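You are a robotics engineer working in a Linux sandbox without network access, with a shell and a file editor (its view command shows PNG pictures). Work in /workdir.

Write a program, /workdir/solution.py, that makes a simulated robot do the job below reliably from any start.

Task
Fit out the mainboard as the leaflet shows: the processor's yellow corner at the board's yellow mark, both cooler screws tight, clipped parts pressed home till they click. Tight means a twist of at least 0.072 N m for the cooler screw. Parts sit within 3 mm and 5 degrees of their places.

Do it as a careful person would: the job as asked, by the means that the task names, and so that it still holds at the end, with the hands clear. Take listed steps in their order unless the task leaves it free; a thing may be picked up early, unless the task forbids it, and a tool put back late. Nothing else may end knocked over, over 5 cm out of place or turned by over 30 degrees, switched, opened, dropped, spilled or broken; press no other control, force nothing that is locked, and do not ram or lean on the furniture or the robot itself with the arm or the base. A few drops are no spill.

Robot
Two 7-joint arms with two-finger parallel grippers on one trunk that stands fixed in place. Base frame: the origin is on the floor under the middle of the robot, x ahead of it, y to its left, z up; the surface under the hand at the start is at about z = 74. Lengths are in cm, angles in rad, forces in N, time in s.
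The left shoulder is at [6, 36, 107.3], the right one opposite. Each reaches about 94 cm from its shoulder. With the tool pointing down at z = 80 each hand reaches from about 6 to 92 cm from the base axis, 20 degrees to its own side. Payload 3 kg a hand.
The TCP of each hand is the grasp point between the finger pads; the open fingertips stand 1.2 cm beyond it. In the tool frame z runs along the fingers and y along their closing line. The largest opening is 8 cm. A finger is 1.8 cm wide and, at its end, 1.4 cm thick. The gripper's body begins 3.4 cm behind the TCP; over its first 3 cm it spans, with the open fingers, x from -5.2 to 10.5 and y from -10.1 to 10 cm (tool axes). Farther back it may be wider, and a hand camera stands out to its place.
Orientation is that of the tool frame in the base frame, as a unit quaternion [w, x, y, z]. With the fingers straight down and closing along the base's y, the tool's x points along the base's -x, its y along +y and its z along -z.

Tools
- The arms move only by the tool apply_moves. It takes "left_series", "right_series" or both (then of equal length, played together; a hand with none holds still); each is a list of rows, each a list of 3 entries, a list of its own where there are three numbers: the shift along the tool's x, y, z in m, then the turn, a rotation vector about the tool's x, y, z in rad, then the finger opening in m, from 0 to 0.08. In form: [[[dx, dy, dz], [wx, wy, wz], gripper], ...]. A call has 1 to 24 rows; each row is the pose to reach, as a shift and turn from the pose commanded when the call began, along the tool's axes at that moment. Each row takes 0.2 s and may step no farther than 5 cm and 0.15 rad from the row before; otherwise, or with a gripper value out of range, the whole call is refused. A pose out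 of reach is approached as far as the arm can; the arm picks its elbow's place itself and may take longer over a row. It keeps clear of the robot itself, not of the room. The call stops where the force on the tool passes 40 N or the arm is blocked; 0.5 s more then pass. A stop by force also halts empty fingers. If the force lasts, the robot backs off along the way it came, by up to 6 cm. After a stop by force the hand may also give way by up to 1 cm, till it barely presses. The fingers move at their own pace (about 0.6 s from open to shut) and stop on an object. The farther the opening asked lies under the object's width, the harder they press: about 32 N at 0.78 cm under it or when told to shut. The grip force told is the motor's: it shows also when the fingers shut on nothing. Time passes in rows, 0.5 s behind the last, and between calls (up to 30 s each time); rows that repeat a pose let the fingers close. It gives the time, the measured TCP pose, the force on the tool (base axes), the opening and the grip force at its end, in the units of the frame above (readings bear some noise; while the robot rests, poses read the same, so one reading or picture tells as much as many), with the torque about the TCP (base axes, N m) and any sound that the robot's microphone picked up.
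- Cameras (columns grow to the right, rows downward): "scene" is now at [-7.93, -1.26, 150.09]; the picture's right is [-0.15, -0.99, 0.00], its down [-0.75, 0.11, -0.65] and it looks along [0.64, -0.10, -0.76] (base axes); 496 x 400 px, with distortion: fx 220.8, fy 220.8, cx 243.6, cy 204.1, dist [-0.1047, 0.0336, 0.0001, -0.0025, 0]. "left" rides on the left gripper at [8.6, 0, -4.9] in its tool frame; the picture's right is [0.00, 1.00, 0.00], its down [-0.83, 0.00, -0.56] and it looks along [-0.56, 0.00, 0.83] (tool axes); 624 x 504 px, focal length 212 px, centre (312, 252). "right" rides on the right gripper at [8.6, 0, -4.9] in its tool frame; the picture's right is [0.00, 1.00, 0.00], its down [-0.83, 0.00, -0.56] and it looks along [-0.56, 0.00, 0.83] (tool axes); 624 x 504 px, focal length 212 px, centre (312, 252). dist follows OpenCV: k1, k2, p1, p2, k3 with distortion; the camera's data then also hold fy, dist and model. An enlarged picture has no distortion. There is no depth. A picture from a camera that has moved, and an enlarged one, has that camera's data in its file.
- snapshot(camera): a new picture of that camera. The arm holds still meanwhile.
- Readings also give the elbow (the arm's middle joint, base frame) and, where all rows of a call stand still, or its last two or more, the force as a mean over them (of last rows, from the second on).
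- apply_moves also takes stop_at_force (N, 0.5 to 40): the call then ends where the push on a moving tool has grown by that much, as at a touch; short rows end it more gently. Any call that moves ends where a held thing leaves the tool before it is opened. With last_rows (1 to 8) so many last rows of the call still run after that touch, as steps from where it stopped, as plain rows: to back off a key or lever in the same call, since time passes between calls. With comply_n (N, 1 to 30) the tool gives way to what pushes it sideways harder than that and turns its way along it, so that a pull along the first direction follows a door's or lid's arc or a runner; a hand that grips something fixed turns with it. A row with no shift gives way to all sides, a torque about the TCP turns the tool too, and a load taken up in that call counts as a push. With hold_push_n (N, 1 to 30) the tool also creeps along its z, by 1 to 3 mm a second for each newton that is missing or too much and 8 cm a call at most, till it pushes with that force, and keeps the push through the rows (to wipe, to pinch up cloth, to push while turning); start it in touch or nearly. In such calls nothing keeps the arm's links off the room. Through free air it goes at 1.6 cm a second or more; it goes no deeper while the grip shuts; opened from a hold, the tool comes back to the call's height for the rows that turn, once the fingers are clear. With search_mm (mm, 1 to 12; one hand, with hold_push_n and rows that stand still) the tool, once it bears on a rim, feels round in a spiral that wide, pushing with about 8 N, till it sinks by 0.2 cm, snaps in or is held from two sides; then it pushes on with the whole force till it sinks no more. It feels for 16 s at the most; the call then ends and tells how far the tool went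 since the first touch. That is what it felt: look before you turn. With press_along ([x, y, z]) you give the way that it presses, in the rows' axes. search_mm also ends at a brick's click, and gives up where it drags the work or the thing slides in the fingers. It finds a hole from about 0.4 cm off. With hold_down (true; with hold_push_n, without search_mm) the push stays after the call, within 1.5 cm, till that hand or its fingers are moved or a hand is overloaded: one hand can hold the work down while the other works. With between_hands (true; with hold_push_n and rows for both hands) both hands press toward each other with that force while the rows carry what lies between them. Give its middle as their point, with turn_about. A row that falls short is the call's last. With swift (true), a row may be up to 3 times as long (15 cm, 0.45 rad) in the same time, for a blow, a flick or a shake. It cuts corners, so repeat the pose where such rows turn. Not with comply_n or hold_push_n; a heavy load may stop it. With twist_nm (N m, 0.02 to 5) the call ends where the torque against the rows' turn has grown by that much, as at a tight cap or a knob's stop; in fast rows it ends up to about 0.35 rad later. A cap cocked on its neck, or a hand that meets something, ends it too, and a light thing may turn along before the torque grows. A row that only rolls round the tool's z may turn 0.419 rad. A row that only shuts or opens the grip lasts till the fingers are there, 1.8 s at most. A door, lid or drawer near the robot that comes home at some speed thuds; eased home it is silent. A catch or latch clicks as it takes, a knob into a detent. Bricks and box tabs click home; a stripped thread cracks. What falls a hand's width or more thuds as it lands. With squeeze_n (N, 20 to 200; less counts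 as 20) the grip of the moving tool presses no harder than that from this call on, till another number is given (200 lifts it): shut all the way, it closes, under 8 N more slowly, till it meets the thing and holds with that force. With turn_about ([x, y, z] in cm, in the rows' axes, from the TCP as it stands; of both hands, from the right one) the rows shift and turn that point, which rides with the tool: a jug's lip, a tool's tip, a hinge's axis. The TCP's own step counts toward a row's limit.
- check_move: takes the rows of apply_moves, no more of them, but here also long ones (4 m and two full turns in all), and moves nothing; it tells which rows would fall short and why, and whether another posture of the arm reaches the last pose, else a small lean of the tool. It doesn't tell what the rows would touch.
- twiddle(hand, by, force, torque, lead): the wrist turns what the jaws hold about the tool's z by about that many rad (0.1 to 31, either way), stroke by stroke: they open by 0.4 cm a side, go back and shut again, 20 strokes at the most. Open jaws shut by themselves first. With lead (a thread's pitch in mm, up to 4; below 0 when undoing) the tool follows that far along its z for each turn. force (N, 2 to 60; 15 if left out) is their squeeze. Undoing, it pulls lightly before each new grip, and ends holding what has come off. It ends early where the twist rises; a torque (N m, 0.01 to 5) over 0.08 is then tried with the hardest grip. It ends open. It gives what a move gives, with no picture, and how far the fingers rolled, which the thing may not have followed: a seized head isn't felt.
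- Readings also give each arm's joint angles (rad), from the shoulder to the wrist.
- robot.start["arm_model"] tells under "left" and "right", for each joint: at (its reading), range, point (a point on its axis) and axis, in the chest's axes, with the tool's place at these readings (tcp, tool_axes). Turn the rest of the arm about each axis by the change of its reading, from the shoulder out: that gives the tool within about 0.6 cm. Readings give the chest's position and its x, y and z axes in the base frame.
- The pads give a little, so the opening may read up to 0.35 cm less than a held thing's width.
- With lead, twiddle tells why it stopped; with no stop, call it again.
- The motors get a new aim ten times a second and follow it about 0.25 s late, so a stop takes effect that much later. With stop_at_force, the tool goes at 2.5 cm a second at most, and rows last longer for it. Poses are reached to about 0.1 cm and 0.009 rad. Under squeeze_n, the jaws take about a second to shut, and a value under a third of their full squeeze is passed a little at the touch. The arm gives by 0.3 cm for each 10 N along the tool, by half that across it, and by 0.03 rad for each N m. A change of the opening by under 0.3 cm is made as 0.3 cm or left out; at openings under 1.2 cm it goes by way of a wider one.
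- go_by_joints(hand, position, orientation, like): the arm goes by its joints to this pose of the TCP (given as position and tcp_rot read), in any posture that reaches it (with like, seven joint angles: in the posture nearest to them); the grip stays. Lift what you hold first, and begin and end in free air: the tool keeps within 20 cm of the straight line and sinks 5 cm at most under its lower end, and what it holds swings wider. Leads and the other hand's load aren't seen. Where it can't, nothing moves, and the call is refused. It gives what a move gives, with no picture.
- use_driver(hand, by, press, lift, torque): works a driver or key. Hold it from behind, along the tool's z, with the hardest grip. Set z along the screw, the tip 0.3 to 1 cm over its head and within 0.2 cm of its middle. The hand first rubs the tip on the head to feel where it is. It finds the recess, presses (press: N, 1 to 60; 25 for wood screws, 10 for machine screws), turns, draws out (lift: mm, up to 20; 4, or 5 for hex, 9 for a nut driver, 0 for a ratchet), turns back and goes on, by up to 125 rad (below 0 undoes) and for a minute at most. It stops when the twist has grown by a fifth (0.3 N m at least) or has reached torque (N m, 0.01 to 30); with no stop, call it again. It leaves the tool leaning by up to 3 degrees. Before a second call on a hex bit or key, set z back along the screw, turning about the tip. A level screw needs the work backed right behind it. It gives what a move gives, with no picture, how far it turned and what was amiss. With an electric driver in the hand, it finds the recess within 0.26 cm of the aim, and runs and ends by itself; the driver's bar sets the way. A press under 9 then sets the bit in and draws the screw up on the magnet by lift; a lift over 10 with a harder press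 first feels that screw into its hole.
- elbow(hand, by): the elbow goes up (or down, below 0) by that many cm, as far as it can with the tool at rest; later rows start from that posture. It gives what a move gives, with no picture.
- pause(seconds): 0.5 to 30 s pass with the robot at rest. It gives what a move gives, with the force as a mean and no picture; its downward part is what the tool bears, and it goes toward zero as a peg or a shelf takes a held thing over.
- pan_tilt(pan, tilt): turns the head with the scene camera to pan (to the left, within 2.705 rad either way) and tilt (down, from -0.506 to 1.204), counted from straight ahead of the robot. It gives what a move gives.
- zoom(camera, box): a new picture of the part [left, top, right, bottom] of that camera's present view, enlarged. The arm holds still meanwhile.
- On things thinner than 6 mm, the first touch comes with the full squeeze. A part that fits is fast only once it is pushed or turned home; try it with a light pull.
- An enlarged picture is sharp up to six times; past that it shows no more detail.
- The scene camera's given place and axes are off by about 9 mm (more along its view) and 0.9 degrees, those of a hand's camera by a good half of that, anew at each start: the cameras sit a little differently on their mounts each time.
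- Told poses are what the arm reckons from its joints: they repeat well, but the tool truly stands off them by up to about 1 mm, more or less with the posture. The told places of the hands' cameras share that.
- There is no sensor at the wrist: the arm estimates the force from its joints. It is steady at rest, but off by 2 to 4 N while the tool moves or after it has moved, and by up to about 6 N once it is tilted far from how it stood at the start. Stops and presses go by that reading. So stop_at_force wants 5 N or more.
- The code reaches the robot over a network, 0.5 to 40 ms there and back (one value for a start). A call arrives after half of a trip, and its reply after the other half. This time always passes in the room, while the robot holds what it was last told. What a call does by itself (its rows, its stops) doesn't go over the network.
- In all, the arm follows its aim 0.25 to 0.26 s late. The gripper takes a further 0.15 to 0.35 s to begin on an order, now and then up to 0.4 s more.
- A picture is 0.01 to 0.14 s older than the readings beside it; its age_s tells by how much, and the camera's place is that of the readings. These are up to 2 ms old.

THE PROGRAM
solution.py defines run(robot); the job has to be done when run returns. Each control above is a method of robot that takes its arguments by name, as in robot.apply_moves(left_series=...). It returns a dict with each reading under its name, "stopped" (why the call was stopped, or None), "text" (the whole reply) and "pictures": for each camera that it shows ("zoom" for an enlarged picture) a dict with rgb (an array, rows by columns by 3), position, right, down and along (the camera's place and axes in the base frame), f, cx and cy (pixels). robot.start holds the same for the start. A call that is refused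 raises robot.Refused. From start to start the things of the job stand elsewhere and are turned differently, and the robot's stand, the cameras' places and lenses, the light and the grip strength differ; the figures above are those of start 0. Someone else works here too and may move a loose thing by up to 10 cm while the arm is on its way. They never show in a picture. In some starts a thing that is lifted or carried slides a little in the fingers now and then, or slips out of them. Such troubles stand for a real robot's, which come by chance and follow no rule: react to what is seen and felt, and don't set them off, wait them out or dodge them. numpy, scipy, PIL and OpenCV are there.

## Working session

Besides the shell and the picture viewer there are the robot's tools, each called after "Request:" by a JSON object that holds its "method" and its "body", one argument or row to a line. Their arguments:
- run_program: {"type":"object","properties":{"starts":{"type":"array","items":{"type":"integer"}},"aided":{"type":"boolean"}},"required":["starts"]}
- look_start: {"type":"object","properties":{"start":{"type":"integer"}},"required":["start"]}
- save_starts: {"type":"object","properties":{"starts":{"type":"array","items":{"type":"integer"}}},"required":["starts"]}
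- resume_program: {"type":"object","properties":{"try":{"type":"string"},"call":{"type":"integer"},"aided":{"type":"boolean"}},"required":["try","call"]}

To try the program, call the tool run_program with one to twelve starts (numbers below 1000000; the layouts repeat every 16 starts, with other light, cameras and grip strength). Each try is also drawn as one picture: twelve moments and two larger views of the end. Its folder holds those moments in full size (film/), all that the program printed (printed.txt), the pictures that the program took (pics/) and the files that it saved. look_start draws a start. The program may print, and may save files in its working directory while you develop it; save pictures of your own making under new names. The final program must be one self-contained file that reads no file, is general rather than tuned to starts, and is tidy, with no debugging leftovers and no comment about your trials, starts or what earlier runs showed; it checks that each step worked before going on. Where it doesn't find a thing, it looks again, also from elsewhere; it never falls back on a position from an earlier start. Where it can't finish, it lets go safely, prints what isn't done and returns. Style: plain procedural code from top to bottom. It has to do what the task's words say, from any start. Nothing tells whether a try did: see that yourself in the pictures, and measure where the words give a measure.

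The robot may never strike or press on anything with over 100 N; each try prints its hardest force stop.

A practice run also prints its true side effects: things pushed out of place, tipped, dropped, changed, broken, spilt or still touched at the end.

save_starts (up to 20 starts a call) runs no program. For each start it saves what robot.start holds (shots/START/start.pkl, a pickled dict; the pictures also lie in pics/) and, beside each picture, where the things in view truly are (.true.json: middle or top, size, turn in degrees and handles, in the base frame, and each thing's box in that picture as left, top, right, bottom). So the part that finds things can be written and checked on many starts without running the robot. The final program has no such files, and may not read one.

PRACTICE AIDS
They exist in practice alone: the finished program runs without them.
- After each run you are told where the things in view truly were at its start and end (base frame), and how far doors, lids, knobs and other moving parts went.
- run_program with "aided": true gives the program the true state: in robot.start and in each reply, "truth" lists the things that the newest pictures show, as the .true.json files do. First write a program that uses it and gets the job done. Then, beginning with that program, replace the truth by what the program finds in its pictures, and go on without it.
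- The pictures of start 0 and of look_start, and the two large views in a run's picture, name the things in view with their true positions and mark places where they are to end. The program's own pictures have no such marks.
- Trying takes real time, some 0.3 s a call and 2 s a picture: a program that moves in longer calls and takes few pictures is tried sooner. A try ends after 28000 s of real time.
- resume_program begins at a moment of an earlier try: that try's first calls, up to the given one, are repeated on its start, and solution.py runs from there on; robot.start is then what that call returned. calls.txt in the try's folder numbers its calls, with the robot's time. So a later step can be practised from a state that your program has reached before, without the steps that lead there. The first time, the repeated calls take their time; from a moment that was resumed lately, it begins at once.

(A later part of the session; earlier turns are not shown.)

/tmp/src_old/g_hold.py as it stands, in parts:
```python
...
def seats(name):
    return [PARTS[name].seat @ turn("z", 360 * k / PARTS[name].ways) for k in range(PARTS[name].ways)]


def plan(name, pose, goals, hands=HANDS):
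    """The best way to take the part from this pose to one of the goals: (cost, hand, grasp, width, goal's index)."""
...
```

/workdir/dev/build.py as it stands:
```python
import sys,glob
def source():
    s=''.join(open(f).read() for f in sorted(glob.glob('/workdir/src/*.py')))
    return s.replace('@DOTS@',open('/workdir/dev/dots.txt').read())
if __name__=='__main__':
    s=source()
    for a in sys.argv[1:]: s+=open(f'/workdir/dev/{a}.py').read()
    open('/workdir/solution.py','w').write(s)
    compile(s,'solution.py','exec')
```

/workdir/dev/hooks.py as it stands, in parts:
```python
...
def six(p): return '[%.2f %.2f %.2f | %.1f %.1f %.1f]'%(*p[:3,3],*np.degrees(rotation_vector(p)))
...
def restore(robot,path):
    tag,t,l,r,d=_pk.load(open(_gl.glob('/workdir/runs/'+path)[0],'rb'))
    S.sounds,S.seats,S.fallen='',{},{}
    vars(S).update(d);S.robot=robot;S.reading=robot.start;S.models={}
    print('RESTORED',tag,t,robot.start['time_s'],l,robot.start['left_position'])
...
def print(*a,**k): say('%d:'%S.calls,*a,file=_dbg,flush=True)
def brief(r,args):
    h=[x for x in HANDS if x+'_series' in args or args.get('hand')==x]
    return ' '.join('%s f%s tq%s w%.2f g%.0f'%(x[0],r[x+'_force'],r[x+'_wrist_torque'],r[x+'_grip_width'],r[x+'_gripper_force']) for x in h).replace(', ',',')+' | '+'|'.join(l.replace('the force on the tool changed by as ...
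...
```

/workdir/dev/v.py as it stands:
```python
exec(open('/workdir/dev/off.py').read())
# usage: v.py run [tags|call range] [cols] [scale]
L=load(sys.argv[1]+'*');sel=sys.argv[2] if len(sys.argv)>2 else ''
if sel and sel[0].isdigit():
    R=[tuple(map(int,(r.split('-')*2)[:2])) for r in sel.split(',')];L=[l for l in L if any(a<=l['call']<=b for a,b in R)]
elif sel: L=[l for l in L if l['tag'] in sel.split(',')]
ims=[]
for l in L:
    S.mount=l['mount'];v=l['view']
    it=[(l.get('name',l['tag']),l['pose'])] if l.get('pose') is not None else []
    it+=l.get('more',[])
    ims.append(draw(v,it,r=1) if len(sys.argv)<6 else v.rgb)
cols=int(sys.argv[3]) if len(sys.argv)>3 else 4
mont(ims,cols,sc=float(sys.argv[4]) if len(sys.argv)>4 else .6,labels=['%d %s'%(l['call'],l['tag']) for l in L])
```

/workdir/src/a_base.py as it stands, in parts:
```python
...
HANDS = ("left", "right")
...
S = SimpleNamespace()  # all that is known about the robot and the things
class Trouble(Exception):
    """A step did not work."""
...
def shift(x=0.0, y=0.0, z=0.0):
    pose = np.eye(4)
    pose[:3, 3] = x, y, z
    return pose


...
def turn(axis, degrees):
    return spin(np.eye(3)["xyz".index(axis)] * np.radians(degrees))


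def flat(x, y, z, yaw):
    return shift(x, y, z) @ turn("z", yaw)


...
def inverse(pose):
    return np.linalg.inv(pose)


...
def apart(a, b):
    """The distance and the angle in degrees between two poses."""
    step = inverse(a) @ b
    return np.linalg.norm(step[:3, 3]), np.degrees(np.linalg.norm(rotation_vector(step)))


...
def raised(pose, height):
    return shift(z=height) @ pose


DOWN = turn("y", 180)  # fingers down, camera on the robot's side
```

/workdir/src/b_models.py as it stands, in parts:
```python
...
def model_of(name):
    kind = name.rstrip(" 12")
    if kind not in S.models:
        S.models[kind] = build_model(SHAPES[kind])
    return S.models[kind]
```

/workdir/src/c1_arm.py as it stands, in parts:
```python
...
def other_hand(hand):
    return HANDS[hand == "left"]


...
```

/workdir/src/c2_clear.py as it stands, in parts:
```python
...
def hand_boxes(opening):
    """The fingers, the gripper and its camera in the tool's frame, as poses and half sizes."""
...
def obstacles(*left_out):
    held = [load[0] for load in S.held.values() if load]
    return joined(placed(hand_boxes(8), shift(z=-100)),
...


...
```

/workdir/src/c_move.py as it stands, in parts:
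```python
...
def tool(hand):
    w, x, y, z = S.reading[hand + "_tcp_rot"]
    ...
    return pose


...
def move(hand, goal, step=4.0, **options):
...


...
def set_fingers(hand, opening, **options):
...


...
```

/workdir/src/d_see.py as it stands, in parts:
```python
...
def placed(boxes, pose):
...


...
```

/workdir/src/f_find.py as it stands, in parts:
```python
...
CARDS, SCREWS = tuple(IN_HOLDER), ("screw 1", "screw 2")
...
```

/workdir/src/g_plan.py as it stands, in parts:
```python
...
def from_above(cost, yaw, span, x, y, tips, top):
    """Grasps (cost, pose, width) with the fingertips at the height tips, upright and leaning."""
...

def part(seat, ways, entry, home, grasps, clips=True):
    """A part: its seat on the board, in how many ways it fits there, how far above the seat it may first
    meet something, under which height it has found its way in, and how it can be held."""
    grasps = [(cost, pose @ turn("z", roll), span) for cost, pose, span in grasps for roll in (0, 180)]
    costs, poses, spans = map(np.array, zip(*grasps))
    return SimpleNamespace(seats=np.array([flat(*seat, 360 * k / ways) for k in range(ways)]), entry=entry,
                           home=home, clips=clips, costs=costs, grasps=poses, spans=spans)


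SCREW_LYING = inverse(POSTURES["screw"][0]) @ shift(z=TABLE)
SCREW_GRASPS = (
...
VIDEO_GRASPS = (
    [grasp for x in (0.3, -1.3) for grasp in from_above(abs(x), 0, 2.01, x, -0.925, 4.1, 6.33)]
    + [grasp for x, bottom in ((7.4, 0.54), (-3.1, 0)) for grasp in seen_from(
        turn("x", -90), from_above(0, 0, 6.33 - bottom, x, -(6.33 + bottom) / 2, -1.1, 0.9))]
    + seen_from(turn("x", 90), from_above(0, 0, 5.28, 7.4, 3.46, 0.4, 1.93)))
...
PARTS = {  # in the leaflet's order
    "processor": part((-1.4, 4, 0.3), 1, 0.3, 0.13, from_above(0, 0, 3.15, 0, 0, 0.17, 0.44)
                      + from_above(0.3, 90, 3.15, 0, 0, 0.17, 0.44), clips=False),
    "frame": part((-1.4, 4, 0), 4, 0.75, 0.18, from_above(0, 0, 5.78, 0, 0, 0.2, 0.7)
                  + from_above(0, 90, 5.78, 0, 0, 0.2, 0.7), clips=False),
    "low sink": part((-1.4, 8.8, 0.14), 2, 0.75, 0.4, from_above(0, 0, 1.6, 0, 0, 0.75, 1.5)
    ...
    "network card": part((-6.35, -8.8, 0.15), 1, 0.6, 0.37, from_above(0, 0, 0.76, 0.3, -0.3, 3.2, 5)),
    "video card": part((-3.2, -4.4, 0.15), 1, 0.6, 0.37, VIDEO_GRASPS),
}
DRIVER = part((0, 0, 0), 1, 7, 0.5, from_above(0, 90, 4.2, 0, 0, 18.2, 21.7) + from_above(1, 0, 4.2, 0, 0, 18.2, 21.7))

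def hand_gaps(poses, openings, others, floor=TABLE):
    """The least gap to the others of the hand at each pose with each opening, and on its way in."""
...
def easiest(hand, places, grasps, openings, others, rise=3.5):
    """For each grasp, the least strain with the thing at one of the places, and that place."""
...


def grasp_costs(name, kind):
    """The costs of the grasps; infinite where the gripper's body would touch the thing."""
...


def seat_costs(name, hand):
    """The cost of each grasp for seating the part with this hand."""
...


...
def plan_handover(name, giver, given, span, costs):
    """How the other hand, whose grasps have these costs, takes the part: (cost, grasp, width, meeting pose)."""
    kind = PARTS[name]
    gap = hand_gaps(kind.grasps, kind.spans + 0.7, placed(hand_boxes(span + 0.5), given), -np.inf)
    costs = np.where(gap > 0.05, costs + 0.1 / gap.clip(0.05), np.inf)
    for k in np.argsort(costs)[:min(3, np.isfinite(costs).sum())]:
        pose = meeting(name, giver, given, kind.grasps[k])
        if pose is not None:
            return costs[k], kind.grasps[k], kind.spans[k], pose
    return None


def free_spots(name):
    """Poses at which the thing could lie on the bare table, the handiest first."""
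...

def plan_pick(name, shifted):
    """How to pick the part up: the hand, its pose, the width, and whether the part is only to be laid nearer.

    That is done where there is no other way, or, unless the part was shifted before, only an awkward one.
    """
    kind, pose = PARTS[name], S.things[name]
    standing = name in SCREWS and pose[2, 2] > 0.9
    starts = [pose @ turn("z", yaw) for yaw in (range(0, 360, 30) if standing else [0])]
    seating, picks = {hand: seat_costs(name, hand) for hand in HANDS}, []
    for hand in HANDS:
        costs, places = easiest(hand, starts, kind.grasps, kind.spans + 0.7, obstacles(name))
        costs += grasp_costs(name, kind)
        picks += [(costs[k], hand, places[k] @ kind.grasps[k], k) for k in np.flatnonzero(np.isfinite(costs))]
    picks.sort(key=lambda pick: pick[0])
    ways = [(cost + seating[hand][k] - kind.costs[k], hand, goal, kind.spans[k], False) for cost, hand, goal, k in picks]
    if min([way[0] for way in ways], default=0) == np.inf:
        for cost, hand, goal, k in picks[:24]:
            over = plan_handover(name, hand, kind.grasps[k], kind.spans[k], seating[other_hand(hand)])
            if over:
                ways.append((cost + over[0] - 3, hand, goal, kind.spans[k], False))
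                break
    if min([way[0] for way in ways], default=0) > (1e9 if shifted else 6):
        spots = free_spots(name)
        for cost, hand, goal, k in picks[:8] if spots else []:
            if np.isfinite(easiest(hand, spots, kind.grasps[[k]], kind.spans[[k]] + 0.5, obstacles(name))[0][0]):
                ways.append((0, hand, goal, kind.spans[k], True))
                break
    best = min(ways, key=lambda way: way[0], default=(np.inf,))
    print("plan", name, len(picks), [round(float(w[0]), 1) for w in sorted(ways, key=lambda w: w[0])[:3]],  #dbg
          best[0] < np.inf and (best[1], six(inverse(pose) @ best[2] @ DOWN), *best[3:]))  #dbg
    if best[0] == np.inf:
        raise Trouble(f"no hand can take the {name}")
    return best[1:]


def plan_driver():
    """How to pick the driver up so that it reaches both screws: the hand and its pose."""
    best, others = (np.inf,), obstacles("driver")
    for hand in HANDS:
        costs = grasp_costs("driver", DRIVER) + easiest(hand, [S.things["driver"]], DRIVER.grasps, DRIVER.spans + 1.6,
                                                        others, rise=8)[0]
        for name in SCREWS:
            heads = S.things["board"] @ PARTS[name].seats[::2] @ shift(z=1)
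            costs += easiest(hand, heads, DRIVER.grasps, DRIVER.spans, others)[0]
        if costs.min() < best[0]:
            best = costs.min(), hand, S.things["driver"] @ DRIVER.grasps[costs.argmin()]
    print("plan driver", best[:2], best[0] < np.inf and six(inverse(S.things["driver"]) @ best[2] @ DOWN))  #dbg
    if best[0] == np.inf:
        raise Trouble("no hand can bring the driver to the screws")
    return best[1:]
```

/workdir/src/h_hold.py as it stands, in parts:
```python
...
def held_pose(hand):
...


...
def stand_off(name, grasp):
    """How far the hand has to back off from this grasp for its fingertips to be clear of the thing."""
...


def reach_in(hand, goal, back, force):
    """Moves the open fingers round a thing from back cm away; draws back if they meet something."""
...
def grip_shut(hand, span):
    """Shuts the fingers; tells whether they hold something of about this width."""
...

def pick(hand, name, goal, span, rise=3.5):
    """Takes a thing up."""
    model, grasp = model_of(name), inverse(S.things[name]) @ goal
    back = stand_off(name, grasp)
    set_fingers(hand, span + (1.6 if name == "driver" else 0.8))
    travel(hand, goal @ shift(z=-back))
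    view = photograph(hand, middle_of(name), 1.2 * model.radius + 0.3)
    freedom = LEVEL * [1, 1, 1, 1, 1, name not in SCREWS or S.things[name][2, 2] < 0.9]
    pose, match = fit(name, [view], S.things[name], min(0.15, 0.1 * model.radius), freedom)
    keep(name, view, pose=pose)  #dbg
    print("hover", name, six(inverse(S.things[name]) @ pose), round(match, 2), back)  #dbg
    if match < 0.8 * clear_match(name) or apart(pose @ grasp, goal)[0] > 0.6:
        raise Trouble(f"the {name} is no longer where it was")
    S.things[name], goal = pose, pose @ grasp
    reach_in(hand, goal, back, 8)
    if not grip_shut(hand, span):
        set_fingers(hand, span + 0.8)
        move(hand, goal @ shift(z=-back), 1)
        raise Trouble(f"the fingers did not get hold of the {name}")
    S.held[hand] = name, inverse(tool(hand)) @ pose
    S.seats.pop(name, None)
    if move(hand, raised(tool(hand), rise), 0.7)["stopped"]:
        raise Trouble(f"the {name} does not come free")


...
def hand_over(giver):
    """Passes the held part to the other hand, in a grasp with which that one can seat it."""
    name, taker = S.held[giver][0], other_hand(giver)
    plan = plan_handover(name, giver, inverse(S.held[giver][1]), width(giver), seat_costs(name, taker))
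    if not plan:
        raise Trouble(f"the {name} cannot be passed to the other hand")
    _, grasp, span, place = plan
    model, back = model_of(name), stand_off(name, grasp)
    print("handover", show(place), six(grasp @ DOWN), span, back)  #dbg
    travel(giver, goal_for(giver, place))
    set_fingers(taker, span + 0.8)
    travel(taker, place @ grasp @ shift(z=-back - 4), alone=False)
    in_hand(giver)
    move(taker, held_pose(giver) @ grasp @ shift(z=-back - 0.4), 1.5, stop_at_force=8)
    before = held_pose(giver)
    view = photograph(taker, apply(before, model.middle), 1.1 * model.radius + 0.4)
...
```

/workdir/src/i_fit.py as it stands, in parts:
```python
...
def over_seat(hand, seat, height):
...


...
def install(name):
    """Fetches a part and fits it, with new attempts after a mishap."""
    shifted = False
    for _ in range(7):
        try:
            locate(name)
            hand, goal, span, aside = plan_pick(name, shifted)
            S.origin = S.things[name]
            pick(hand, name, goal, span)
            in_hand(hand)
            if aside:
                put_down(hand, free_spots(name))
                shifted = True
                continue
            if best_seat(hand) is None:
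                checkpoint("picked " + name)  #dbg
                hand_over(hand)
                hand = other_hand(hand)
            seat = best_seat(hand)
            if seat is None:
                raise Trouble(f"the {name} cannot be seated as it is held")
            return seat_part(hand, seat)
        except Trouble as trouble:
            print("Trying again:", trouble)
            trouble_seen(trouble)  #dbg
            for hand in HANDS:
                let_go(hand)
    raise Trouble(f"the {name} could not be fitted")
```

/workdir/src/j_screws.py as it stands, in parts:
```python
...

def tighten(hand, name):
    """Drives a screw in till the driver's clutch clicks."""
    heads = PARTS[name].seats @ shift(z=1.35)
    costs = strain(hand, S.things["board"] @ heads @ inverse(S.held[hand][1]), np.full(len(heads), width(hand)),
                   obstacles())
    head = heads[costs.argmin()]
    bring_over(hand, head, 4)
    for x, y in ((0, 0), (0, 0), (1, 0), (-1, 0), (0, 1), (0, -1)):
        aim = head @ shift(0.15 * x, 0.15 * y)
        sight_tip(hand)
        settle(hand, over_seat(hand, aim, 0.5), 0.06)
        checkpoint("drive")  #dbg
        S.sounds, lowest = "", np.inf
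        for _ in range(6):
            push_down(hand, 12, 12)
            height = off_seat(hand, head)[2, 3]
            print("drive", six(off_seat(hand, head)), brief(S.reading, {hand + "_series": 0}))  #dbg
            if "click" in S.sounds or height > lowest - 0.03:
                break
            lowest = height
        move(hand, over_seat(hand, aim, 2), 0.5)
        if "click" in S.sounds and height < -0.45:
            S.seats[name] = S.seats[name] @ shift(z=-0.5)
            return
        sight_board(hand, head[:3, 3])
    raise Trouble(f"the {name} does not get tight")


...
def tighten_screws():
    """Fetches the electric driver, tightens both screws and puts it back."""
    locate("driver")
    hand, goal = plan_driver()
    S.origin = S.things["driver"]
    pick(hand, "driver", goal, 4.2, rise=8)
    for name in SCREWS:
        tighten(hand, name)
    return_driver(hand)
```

```bash
cd /workdir && python3 - <<'EOF'
p='src/j_screws.py';s=open(p).read()
s=s.replace('''def tighten(hand, name):''','''def draw_out(hand, weight):
    """Takes the push and the twist off the bit, which else sticks in the screw's head."""
    move(hand, raised(S.aim[hand], 0.5))
    for _ in range(3):
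        tip = shift(*held_pose(hand)[:3, 3])
        move(hand, tip @ turn("z", 1.5) @ inverse(tip) @ S.aim[hand])
        move(hand, raised(S.aim[hand], 0.3))
        print("draw", brief(S.reading, {hand + "_series": 0}))  #dbg
        if S.reading[hand + "_force"][2] > weight - 4.5:
            break
    move(hand, raised(S.aim[hand], 2), 0.5)


def tighten(hand, name):''')
s=s.replace('''        S.sounds, lowest = "", np.inf
''','''        S.sounds, lowest, weight = "", np.inf, S.reading[hand + "_force"][2]
''')
s=s.replace('''        move(hand, over_seat(hand, aim, 2), 0.5)
''','''        draw_out(hand, weight)
''')
s=s.replace('''    hand, goal = plan_driver()
''','''    hand, hold = plan_driver()
''').replace('pick(hand, "driver", goal, 4.2, rise=8)','pick(hand, "driver", hold, rise=8)')
open(p,'w').write(s)

p='src/g_plan.py';s=open(p).read()
a=s.index('def part(');b=s.index('SCREW_LYING =')
s=s[:a]+'''def part(seat, ways, entry, home, grasps, clips=True, rolls=(0,), play=0.8):
    """A part: its seat on the board, in how many ways it fits there, how far above the seat it may first
    meet something, under which height it has found its way in, and how it can be held.

    The open fingers may come rolled about the part's x by some degrees; shutting them turns it square.
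    """
    grasps = [(cost + abs(roll) / 4, pose @ turn("z", flip), span, span + play + abs(roll) / 18,
               shift(*pose[:3, 3]) @ turn("x", roll) @ shift(*-pose[:3, 3]) @ pose @ turn("z", flip))
              for cost, pose, span in grasps for flip in (0, 180) for roll in rolls]
    kind = SimpleNamespace(seats=np.array([flat(*seat, 360 * k / ways) for k in range(ways)]), entry=entry,
                           home=home, clips=clips)
    kind.costs, kind.grasps, kind.spans, kind.openings, kind.reaches = map(np.array, zip(*grasps))
    kind.square = (np.abs(kind.grasps - kind.reaches) < 1e-6).all((1, 2))
    return kind


def hold_of(kind, k, turned=np.eye(4)):
    """A part's grasp: the tool's pose with shut and with open fingers, and their width in both."""
    return SimpleNamespace(grasp=turned @ kind.grasps[k], reach=turned @ kind.reaches[k], span=kind.spans[k],
                           opening=kind.openings[k])


'''+s[b:]
s=s.replace('''0.6, 0.37, VIDEO_GRASPS),''','''0.6, 0.37, VIDEO_GRASPS, rolls=(0, -12, 12, -22, 22)),''')
s=s.replace('''DRIVER = part((0, 0, 0), 1, 7, 0.5, from_above(0, 90, 4.2, 0, 0, 18.2, 21.7) + from_above(1, 0, 4.2, 0, 0, 18.2, 21.7))''',
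'''DRIVER = part((0, 0, 0), 1, 7, 0.5, from_above(0, 90, 4.2, 0, 0, 18.2, 21.7) + from_above(1, 0, 4.2, 0, 0, 18.2, 21.7),
              play=1.6)''')
s=s.replace('''    gap = hand_gaps(kind.grasps, kind.spans + 0.7, placed(hand_boxes(span + 0.5), given), -np.inf)
    costs = np.where(gap > 0.05, costs + 0.1 / gap.clip(0.05), np.inf)''','''    gap = hand_gaps(kind.grasps, kind.openings, placed(hand_boxes(span + 0.5), given), -np.inf)
    costs = np.where((gap > 0.05) & kind.square, costs + 0.1 / gap.clip(0.05), np.inf)''')
s=s.replace("return costs[k], kind.grasps[k], kind.spans[k], pose","return costs[k], hold_of(kind, k), pose")
s=s.replace("(cost, grasp, width, meeting pose)","(cost, hold, meeting pose)")
a=s.index('def plan_pick');b=s.index('def plan_driver')
s=s[:a]+'''def plan_pick(name, shifted):
    """How to pick the part up: the hand, the hold, and whether the part is only to be laid nearer.

    That is done where there is no other way, or, unless the part was shifted before, only an awkward one.
    """
    kind, pose = PARTS[name], S.things[name]
    standing = name in SCREWS and pose[2, 2] > 0.9
    starts = [pose @ turn("z", yaw) for yaw in (range(0, 360, 30) if standing else [0])]
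    seating, picks = {hand: seat_costs(name, hand) for hand in HANDS}, []
    for hand in HANDS:
        costs, places = easiest(hand, starts, kind.reaches, kind.openings, obstacles(name))
        costs += grasp_costs(name, kind)
        picks += [(costs[k], hand, k, inverse(pose) @ places[k]) for k in np.flatnonzero(np.isfinite(costs))]
    picks.sort(key=lambda pick: pick[0])
    ways = [(cost + seating[hand][k] - kind.costs[k], hand, hold_of(kind, k, turned), False)
            for cost, hand, k, turned in picks]
    if min([way[0] for way in ways], default=0) == np.inf:
        for cost, hand, k, turned in picks[:24]:
            over = plan_handover(name, hand, kind.grasps[k], kind.spans[k], seating[other_hand(hand)])
            if over:
                ways.append((cost + over[0] - 3, hand, hold_of(kind, k, turned), False))
                break
    if min([way[0] for way in ways], default=0) > (1e9 if shifted else 6):
        spots = free_spots(name)
        for cost, hand, k, turned in picks[:8] if spots else []:
            if np.isfinite(easiest(hand, spots, kind.grasps[[k]], kind.spans[[k]] + 0.6, obstacles(name))[0][0]):
                ways.append((0, hand, hold_of(kind, k, turned), True))
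                break
    best = min(ways, key=lambda way: way[0], default=(np.inf,))
    print("plan", name, len(picks), [round(float(w[0]), 1) for w in sorted(ways, key=lambda w: w[0])[:3]],  #dbg
          best[0] < np.inf and (best[1], six(best[2].reach @ DOWN), float(best[2].opening), best[3]))  #dbg
    if best[0] == np.inf:
        raise Trouble(f"no hand can take the {name}")
    return best[1:]


'''+s[b:]
s=s.replace("DRIVER.grasps, DRIVER.spans + 1.6,","DRIVER.grasps, DRIVER.openings,")
s=s.replace('''hand, S.things["driver"] @ DRIVER.grasps[costs.argmin()]''','''hand, hold_of(DRIVER, costs.argmin())''')
s=s.replace('''six(inverse(S.things["driver"]) @ best[2] @ DOWN))''','''six(best[2].grasp @ DOWN))''')
s=s.replace("both screws: the hand and its pose.","both screws: the hand and the hold.")
open(p,'w').write(s)

p='src/h_hold.py';s=open(p).read()
s=s.replace('''def pick(hand, name, goal, span, rise=3.5):
    """Takes a thing up."""
    model, grasp = model_of(name), inverse(S.things[name]) @ goal
    back = stand_off(name, grasp)
    set_fingers(hand, span + (1.6 if name == "driver" else 0.8))
''','''def pick(hand, name, hold, rise=3.5):
    """Takes a thing up."""
    model, goal, back = model_of(name), S.things[name] @ hold.reach, stand_off(name, hold.reach)
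    set_fingers(hand, hold.opening)
''')
s=s.replace('''apart(pose @ grasp, goal)[0] > 0.6:''','''apart(pose @ hold.reach, goal)[0] > 0.6:''')
s=s.replace('''    S.things[name], goal = pose, pose @ grasp
    reach_in(hand, goal, back, 8)
    if not grip_shut(hand, span):
        set_fingers(hand, span + 0.8)
''','''    S.things[name], goal = pose, pose @ hold.reach
    reach_in(hand, goal, back, 8)
    if not grip_shut(hand, hold.span):
        set_fingers(hand, hold.opening)
''')
s=s.replace('''    S.held[hand] = name, inverse(tool(hand)) @ pose
    S.seats.pop''','''    S.held[hand] = name, inverse(tool(hand)) @ goal @ inverse(hold.grasp)
    S.seats.pop''')
s=s.replace('''    _, grasp, span, place = plan
    model, back''','''    grasp, span, place = plan[1].grasp, plan[1].span, plan[2]
    model, back''')
open(p,'w').write(s)
p='src/i_fit.py';s=open(p).read()
s=s.replace("hand, goal, span, aside = plan_pick","hand, hold, aside = plan_pick").replace("pick(hand, name, goal, span)","pick(hand, name, hold)")
open(p,'w').write(s)
EOF
cat > dev/e9.py <<'EOF'
@guarded
def run(robot):
    global MAX_TROUBLES
    MAX_TROUBLES=2
    restore(robot,'029_start5/state_network*')
    B=S.things['board']
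    for n in list(PARTS)[:-1]:
        if n in S.things: S.seats[n]=inverse(B)@S.things[n]
    install('video card')
EOF
python3 dev/build.py hooks e9; python3 dev/t8.py 5 | tail -2
```

```text
plan network card 11 [0.9, 1.0, 1.3] ('right', '[0.30 -0.30 4.40 | -0.0 -0.0 -180.0]', 1.56, False)
plan video card 20 [0.0, 7.5, 7.6] ('right', '[-3.10 0.26 3.17 | -67.7 10.6 -7.1]', 8.352222222222222, True)
```

Request:
{"method": "resume_program", "body": {
  "try": "029_start5",
  "call": 709
}}

```text
start 5: the program ran to its end; ended at 997 s after 35 calls; force stops 0; side effects: mb video is still touched; picture: runs/034_start5/film.png
truly, at the start (base frame, cm): bare mainboard middle [55.7, -10.1, 76.1], turned 4.0 degrees; processor middle [44.9, 7.0, 75.7], turned -81.0 degrees; socket frame middle [45.0, 21.2, 74.4], turned -138.0 degrees; processor cooler middle [73.7, 11.1, 75.8], turned -107.0 degrees; tall regulator heat sink middle [54.3, 20.3, 75.1], turned -86.0 degrees; low regulator heat sink middle [76.9, -4.8, 74.7], turned 18.0 degrees; chipset heat sink middle [56.4, 39.6, 74.6], turned -96.0 degrees; drive heat sink middle [72.6, 33.7, 74.5], turned 76.0 degrees; cooler screw middle [53.9, 6.5, 75.5], turned -71.0 degrees; cooler screw middle [56.3, 16.2, 74.4], turned 82.0 degrees; cooler fan middle [56.7, 30.2, 74.7], turned -37.0 degrees; memory stick middle [47.8, -34.6, 76.3], turned 165.0 degrees; memory stick middle [52.1, -35.7, 76.3], turned 165.0 degrees; video card middle [61.1, -42.9, 77.0], turned 76.0 degrees; network card middle [57.7, -37.7, 77.6], turned -105.0 degrees; cross screwdriver middle [80.4, -42.6, 84.1], turned -85.0 degrees
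truly, at the end (base frame, cm): bare mainboard middle [55.7, -10.1, 76.1], turned 4.0 degrees; processor cooler middle [54.0, -6.2, 78.1], turned -176.0 degrees; tall regulator heat sink middle [46.8, -6.3, 76.9], turned -176.0 degrees; low regulator heat sink middle [53.7, -1.4, 76.5], turned 4.0 degrees; chipset heat sink middle [64.1, -16.3, 76.4], turned 4.0 degrees; drive heat sink middle [52.2, -11.7, 76.3], turned 4.0 degrees; cooler fan middle [54.0, -6.2, 80.1], turned -176.0 degrees; memory stick middle [61.7, -6.5, 77.8], turned 4.0 degrees; memory stick middle [64.8, -6.3, 77.8], turned 4.0 degrees; video card middle [60.3, -42.1, 77.1], turned 72.0 degrees; network card middle [51.9, -23.3, 74.8], turned 2.0 degrees; card holder middle [56.7, -37.6, 75.4], turned -105.0 degrees; tool block middle [80.8, -46.7, 77.5], turned -85.0 degrees; cross screwdriver middle [80.4, -42.6, 84.1], turned -85.0 degrees; electric cross screwdriver middle [81.0, -51.0, 89.9], turned -85.0 degrees
truly, parts that move: way bar (green end pushed in: it drives in; red: o slides from -5 (shut) to 5 (open) mm: 5 at the start, 5 to 5 on the way, 5 at the end
727 the fingers did not get hold of the video card
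744 the fingers did not get hold of the video card
enough
```

```bash
cd /workdir && grep -v unwind runs/034_start5/debug.txt | cut -c1-230;  python3 dev/v.py 034_start5 "" 4 .55
```

```text
709: RESTORED network card 937.8 936.4 [48.03, 52.02, 106.08] [48.02, 51.98, 106.04]
710: TRAVEL short 19.435237959168948 136.5746555429297 None [ 0.035  0.161  0.164  2.433 -0.045  0.55  -2.023]
714: inspect video card (57.61 -43.72 75.86 y74.6 t50.0) (57.60 -43.72 75.86 y75.7 t50.0) 0.76 [1.424]
717: inspect video card (57.61 -43.72 75.86 y74.6 t50.0) (57.58 -43.66 75.76 y75.5 t54.2) 0.71 [1.37]
717: plan video card 18 [0.0, 7.5, 7.7] ('right', '[-3.10 0.26 3.17 | -67.7 10.6 -7.1]', 8.352222222222222, True)
721: hover video card [0.02 0.00 -0.01 | -0.0 -0.2 -0.1] 0.73 2.5
724: reach in [0.00 -0.03 0.03 | 0.3 -0.2 0.0]
725: shut 4.21 6.33 r f[-4.3,1.1,26.7] tq[0.19,0.34,-0.12] w4.21 g33 | 
727: Trying again: the fingers did not get hold of the video card
731: inspect video card (57.57 -43.64 75.76 y75.3 t54.2) (57.27 -43.45 75.75 y75.5 t54.1) 0.74 [1.395]
734: inspect video card (57.57 -43.64 75.76 y75.3 t54.2) (57.25 -43.55 75.78 y75.7 t52.6) 0.76 [1.399]
734: plan video card 20 [0.0, 7.5, 7.7] ('right', '[-3.10 0.26 3.17 | -67.7 10.6 -7.1]', 8.352222222222222, True)
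738: hover video card [0.15 0.01 -0.06 | -0.0 -0.1 -0.1] 0.72 2.5
741: reach in [0.05 0.01 -0.01 | -0.1 -0.2 -0.1]
742: shut 4.1 6.33 r f[0.4,-1.1,30.6] tq[-0.09,0.36,-0.29] w4.10 g37 | 
744: Trying again: the fingers did not get hold of the video card
```

View /tmp/a.png

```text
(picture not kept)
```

```bash
cd /workdir && ls src runs | tail -22 | tr '\n' ' ' && python3 - <<'EOF'
p='src/g_plan.py';s=open(p).read()
s=s.replace("grasps = [(cost + abs(roll) / 4, pose","grasps = [(cost + abs(roll) / 9, pose")
s=s.replace("for cost, pose, span in grasps for flip in (0, 180) for roll in rolls]","for cost, pose, span in grasps for flip in (0, 180) for roll in rolls if span * abs(roll) < 75]")
s=s.replace("rolls=(0, -12, 12, -22, 22)","rolls=(0, -11, 11, -20, 20, -28, 28)")
open(p,'w').write(s)
EOF
python3 dev/t8.py 5 10 14| grep -E "video"
python3 dev/build.py hooks && echo built
```

```text
029_start5 030_start5 031_start5 032_start5 033_start5 034_start5  src: a_base.py b_models.py c1_arm.py c2_clear.py c_move.py d_see.py e_look.py f_find.py f_locate.py g_plan.py h_hold.py i_fit.py j_screws.py k_run.py ===== 5 (55.55 -9.69 75.60 y3.5 t0.0) video (57.05 -44.04 75.86 y75.1 t50.0)
plan video card 18 [4.2, 4.4, 4.6] ('right', '[-1.30 -0.93 5.30 | -20.0 -0.0 0.0]', 3.9211111111111108, False)
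===== 10 (52.50 -13.82 75.60 y5.0 t0.0) video (52.79 -50.25 75.20 y-179.5 t25.0)
plan video card 92 [1.2, 1.2, 1.7] ('right', '[0.30 -0.93 5.30 | -0.0 -0.0 -180.0]', 2.8099999999999996, False)
===== 14 (64.81 -3.14 75.60 y-88.1 t0.0) video (72.85 -27.15 75.20 y-76.6 t25.0)
plan video card 77 [1.9, 2.1, 2.4] ('right', '[0.30 -0.93 5.46 | -18.8 0.0 -179.0]', 2.8099999999999996, False)
built
```

Request:
{"method": "run_program", "body": {
  "starts": [133,128,130,137]
}}

```text
start 133: the program ran to its end; ended at 609 s after 450 calls; force stops 0; side effects: none; picture: runs/035_start133/film.png
truly, at the start (base frame, cm): bare mainboard middle [55.7, -10.1, 76.1], turned 4.0 degrees; processor middle [44.9, 7.0, 75.7], turned -81.0 degrees; socket frame middle [45.0, 21.2, 74.4], turned -138.0 degrees; processor cooler middle [73.7, 11.1, 75.8], turned -107.0 degrees; tall regulator heat sink middle [54.3, 20.3, 75.1], turned -86.0 degrees; low regulator heat sink middle [76.9, -4.8, 74.7], turned 18.0 degrees; chipset heat sink middle [56.4, 39.6, 74.6], turned -96.0 degrees; drive heat sink middle [72.6, 33.7, 74.5], turned 76.0 degrees; cooler screw middle [53.9, 6.5, 75.5], turned -71.0 degrees; cooler screw middle [56.3, 16.2, 74.4], turned 82.0 degrees; cooler fan middle [56.7, 30.2, 74.7], turned -37.0 degrees; memory stick middle [47.8, -34.6, 76.3], turned 165.0 degrees; memory stick middle [52.1, -35.7, 76.3], turned 165.0 degrees; video card middle [61.1, -42.9, 77.0], turned 76.0 degrees; network card middle [57.7, -37.7, 77.6], turned -105.0 degrees; card holder middle [57.6, -38.2, 75.4], turned -105.0 degrees
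truly, at the end (base frame, cm): bare mainboard middle [55.6, -10.0, 76.1], turned 4.0 degrees; processor middle [54.0, -6.1, 76.1], turned 3.0 degrees; socket frame middle [54.0, -6.1, 76.0], turned 94.0 degrees; processor cooler middle [52.4, -6.2, 79.1], turned 4.0 degrees; tall regulator heat sink middle [46.8, -6.2, 76.9], turned 4.0 degrees; low regulator heat sink middle [53.7, -1.3, 76.5], turned 4.0 degrees; chipset heat sink middle [64.1, -16.3, 76.4], turned 4.0 degrees; drive heat sink middle [52.1, -11.7, 76.3], turned 4.0 degrees; cooler screw middle [53.9, 6.5, 75.5], turned -71.0 degrees; cooler screw middle [56.3, 16.2, 74.4], turned 82.0 degrees; cooler fan middle [56.7, 30.2, 74.7], turned -37.0 degrees; memory stick middle [47.8, -34.6, 76.3], turned 165.0 degrees; memory stick middle [52.1, -35.7, 76.3], turned 165.0 degrees; video card middle [61.1, -42.9, 77.0], turned 76.0 degrees; network card middle [57.7, -37.7, 77.6], turned -105.0 degrees; processor rest middle [45.0, 7.0, 74.7], turned -81.0 degrees
93 the processor has turned in the fingers
347 the cooler is no longer where it was
354 the cooler is no longer where it was
361 the cooler is no longer where it was
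396 the cooler has turned in the fingers
450 no camera can be brought near
enough

start 128: the program ran to its end; ended at 316 s after 219 calls; force stops 0; side effects: mb cpu is still touched; picture: runs/035_start128/film.png
truly, at the start (base frame, cm): bare mainboard middle [58.6, -14.3, 76.1], turned 173.0 degrees; processor middle [49.0, 10.0, 75.7], turned -98.0 degrees; socket frame middle [48.8, 25.1, 74.4], turned 145.0 degrees; processor cooler middle [77.3, 13.7, 75.8], turned 142.0 degrees; tall regulator heat sink middle [58.9, 24.4, 75.1], turned 93.0 degrees; low regulator heat sink middle [58.6, 15.9, 74.7], turned 134.0 degrees; chipset heat sink middle [50.0, 34.4, 74.6], turned -69.0 degrees; drive heat sink middle [65.2, 15.9, 74.5], turned -102.0 degrees; cooler screw middle [58.1, 9.4, 74.4], turned 166.0 degrees; cooler screw middle [48.7, 1.4, 74.4], turned -116.0 degrees; cooler fan middle [73.0, 31.4, 74.7], turned 85.0 degrees; memory stick middle [48.7, -44.0, 76.3], turned -171.0 degrees; memory stick middle [53.0, -43.4, 76.3], turned -171.0 degrees; video card middle [64.0, -52.2, 75.6], turned -22.0 degrees; network card middle [59.1, -43.0, 77.6], turned -81.0 degrees; processor rest middle [49.0, 10.0, 74.7], turned -98.0 degrees
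truly, at the end (base frame, cm): bare mainboard middle [58.6, -14.3, 76.1], turned 173.0 degrees; processor middle [48.0, -51.9, 105.0], turned -180.0 degrees; socket frame middle [48.8, 25.1, 74.4], turned 145.0 degrees; processor cooler middle [77.3, 13.7, 75.8], turned 142.0 degrees; tall regulator heat sink middle [58.9, 24.4, 75.1], turned 93.0 degrees; low regulator heat sink middle [58.6, 15.9, 74.7], turned 134.0 degrees; chipset heat sink middle [50.0, 34.4, 74.6], turned -69.0 degrees; drive heat sink middle [65.2, 15.9, 74.5], turned -102.0 degrees; cooler screw middle [58.1, 9.4, 74.4], turned 166.0 degrees; cooler screw middle [48.7, 1.4, 74.4], turned -116.0 degrees; cooler fan middle [73.0, 31.4, 74.7], turned 85.0 degrees; memory stick middle [48.7, -44.0, 76.3], turned -171.0 degrees; memory stick middle [53.0, -43.4, 76.3], turned -171.0 degrees; video card middle [64.0, -52.2, 75.6], turned -22.0 degrees; network card middle [59.1, -43.0, 77.6], turned -81.0 degrees; card holder middle [59.2, -43.4, 75.4], turned -81.0 degrees
91 the processor does not sit right
127 the processor is not to be seen
150 the processor is not to be seen
173 the processor is not to be seen
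196 the processor is not to be seen
219 the processor is not to be seen
enough

start 130: the program ran to its end; ended at 783 s after 556 calls; force stops 1, the hardest at 40 N; side effects: mb screw1 is still touched; picture: runs/035_start130/film.png
truly, at the start (base frame, cm): bare mainboard middle [51.8, -10.0, 76.1], turned -90.0 degrees; processor middle [38.4, 10.9, 75.7], turned -90.0 degrees; socket frame middle [35.2, -2.4, 74.4], turned -53.0 degrees; processor cooler middle [59.8, 18.2, 75.8], turned -87.0 degrees; tall regulator heat sink middle [46.3, 17.4, 75.1], turned -160.0 degrees; low regulator heat sink middle [67.0, 0.2, 74.7], turned -76.0 degrees; chipset heat sink middle [70.9, 25.7, 74.6], turned -65.0 degrees; drive heat sink middle [46.3, 35.8, 74.5], turned 36.0 degrees; cooler screw middle [38.3, 3.9, 74.4], turned -114.0 degrees; cooler screw middle [53.2, 15.2, 74.4], turned -102.0 degrees; cooler fan middle [37.1, 23.3, 74.7], turned 34.0 degrees; memory stick middle [36.2, -40.0, 76.3], turned -164.0 degrees; memory stick middle [40.4, -38.7, 76.3], turned -164.0 degrees; video card middle [62.0, -27.7, 75.4], turned -14.0 degrees; network card middle [46.3, -37.5, 77.6], turned -73.0 degrees; cross screwdriver middle [68.4, -46.0, 84.1], turned -52.0 degrees
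truly, at the end (base frame, cm): bare mainboard middle [51.8, -10.0, 76.1], turned -90.0 degrees; processor middle [55.8, -8.6, 76.1], turned -90.0 degrees; socket frame middle [55.8, -8.6, 76.0], turned 0.0 degrees; processor cooler middle [55.8, -8.6, 78.1], turned -90.0 degrees; tall regulator heat sink middle [56.2, -1.4, 76.9], turned -90.0 degrees; low regulator heat sink middle [60.6, -8.6, 76.5], turned 90.0 degrees; chipset heat sink middle [45.0, -18.0, 76.4], turned -90.0 degrees; drive heat sink middle [50.4, -6.4, 76.3], turned -90.0 degrees; cooler screw middle [38.3, 3.9, 74.4], turned -114.0 degrees; cooler screw middle [54.5, 13.2, 77.9], turned 58.0 degrees; cooler fan middle [37.1, 23.3, 74.7], turned 34.0 degrees; memory stick middle [36.2, -40.0, 76.3], turned -164.0 degrees; memory stick middle [40.4, -38.7, 76.3], turned -164.0 degrees; video card middle [62.0, -27.7, 75.4], turned -14.0 degrees; network card middle [46.3, -37.5, 77.6], turned -73.0 degrees; screw block middle [50.3, 9.5, 74.7], turned 0.0 degrees
311 the cooler is no longer where it was
436 the cooler does not go into its seat
459 the cooler is no longer where it was
470 the cooler is no longer where it was
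481 the cooler is no longer where it was
556 there is no place for the screw 1
enough

start 137: the program ran to its end; ended at 759 s after 522 calls; force stops 0; side effects: none; picture: runs/035_start137/film.png
truly, at the start (base frame, cm): bare mainboard middle [73.0, -0.8, 76.1], turned -90.0 degrees; processor middle [61.5, 27.1, 75.7], turned -78.0 degrees; socket frame middle [55.8, -11.0, 74.4], turned -61.0 degrees; processor cooler middle [81.9, 39.5, 75.8], turned -87.0 degrees; tall regulator heat sink middle [57.2, 16.8, 75.1], turned -136.0 degrees; low regulator heat sink middle [78.2, 51.8, 74.7], turned 176.0 degrees; chipset heat sink middle [64.9, 42.5, 74.6], turned 45.0 degrees; drive heat sink middle [56.6, 8.6, 74.5], turned 132.0 degrees; cooler fan middle [93.0, 36.7, 74.7], turned -149.0 degrees; memory stick middle [63.3, -25.9, 76.3], turned 166.0 degrees; memory stick middle [67.6, -27.0, 76.3], turned 166.0 degrees; video card middle [75.6, -38.8, 75.7], turned 152.0 degrees; network card middle [73.2, -29.0, 77.6], turned -104.0 degrees; processor rest middle [61.5, 27.1, 74.7], turned -78.0 degrees; screw block middle [70.3, 19.5, 74.7], turned 0.0 degrees; card holder middle [73.2, -29.4, 75.4], turned -104.0 degrees
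truly, at the end (base frame, cm): 
truly, parts that move: electric cross screwdriver shaft turns from 0 (shut) to 360 (open) degrees: -0 at the start, -0 to -0 on the way, -0 at the end; way bar (green end pushed in: it drives in; red: o slides from -5 (shut) to 5 (open) mm: 5 at the start, 5 to 5 on the way, 5 at the end
147 the low sink is no longer where it was
154 the low sink is no longer where it was
274 the drive sink is no longer where it was
479 the screw 2 cannot be seated as it is held
505 the fingers did not get hold of the screw 2
522 no hand can take the screw 2
enough
```

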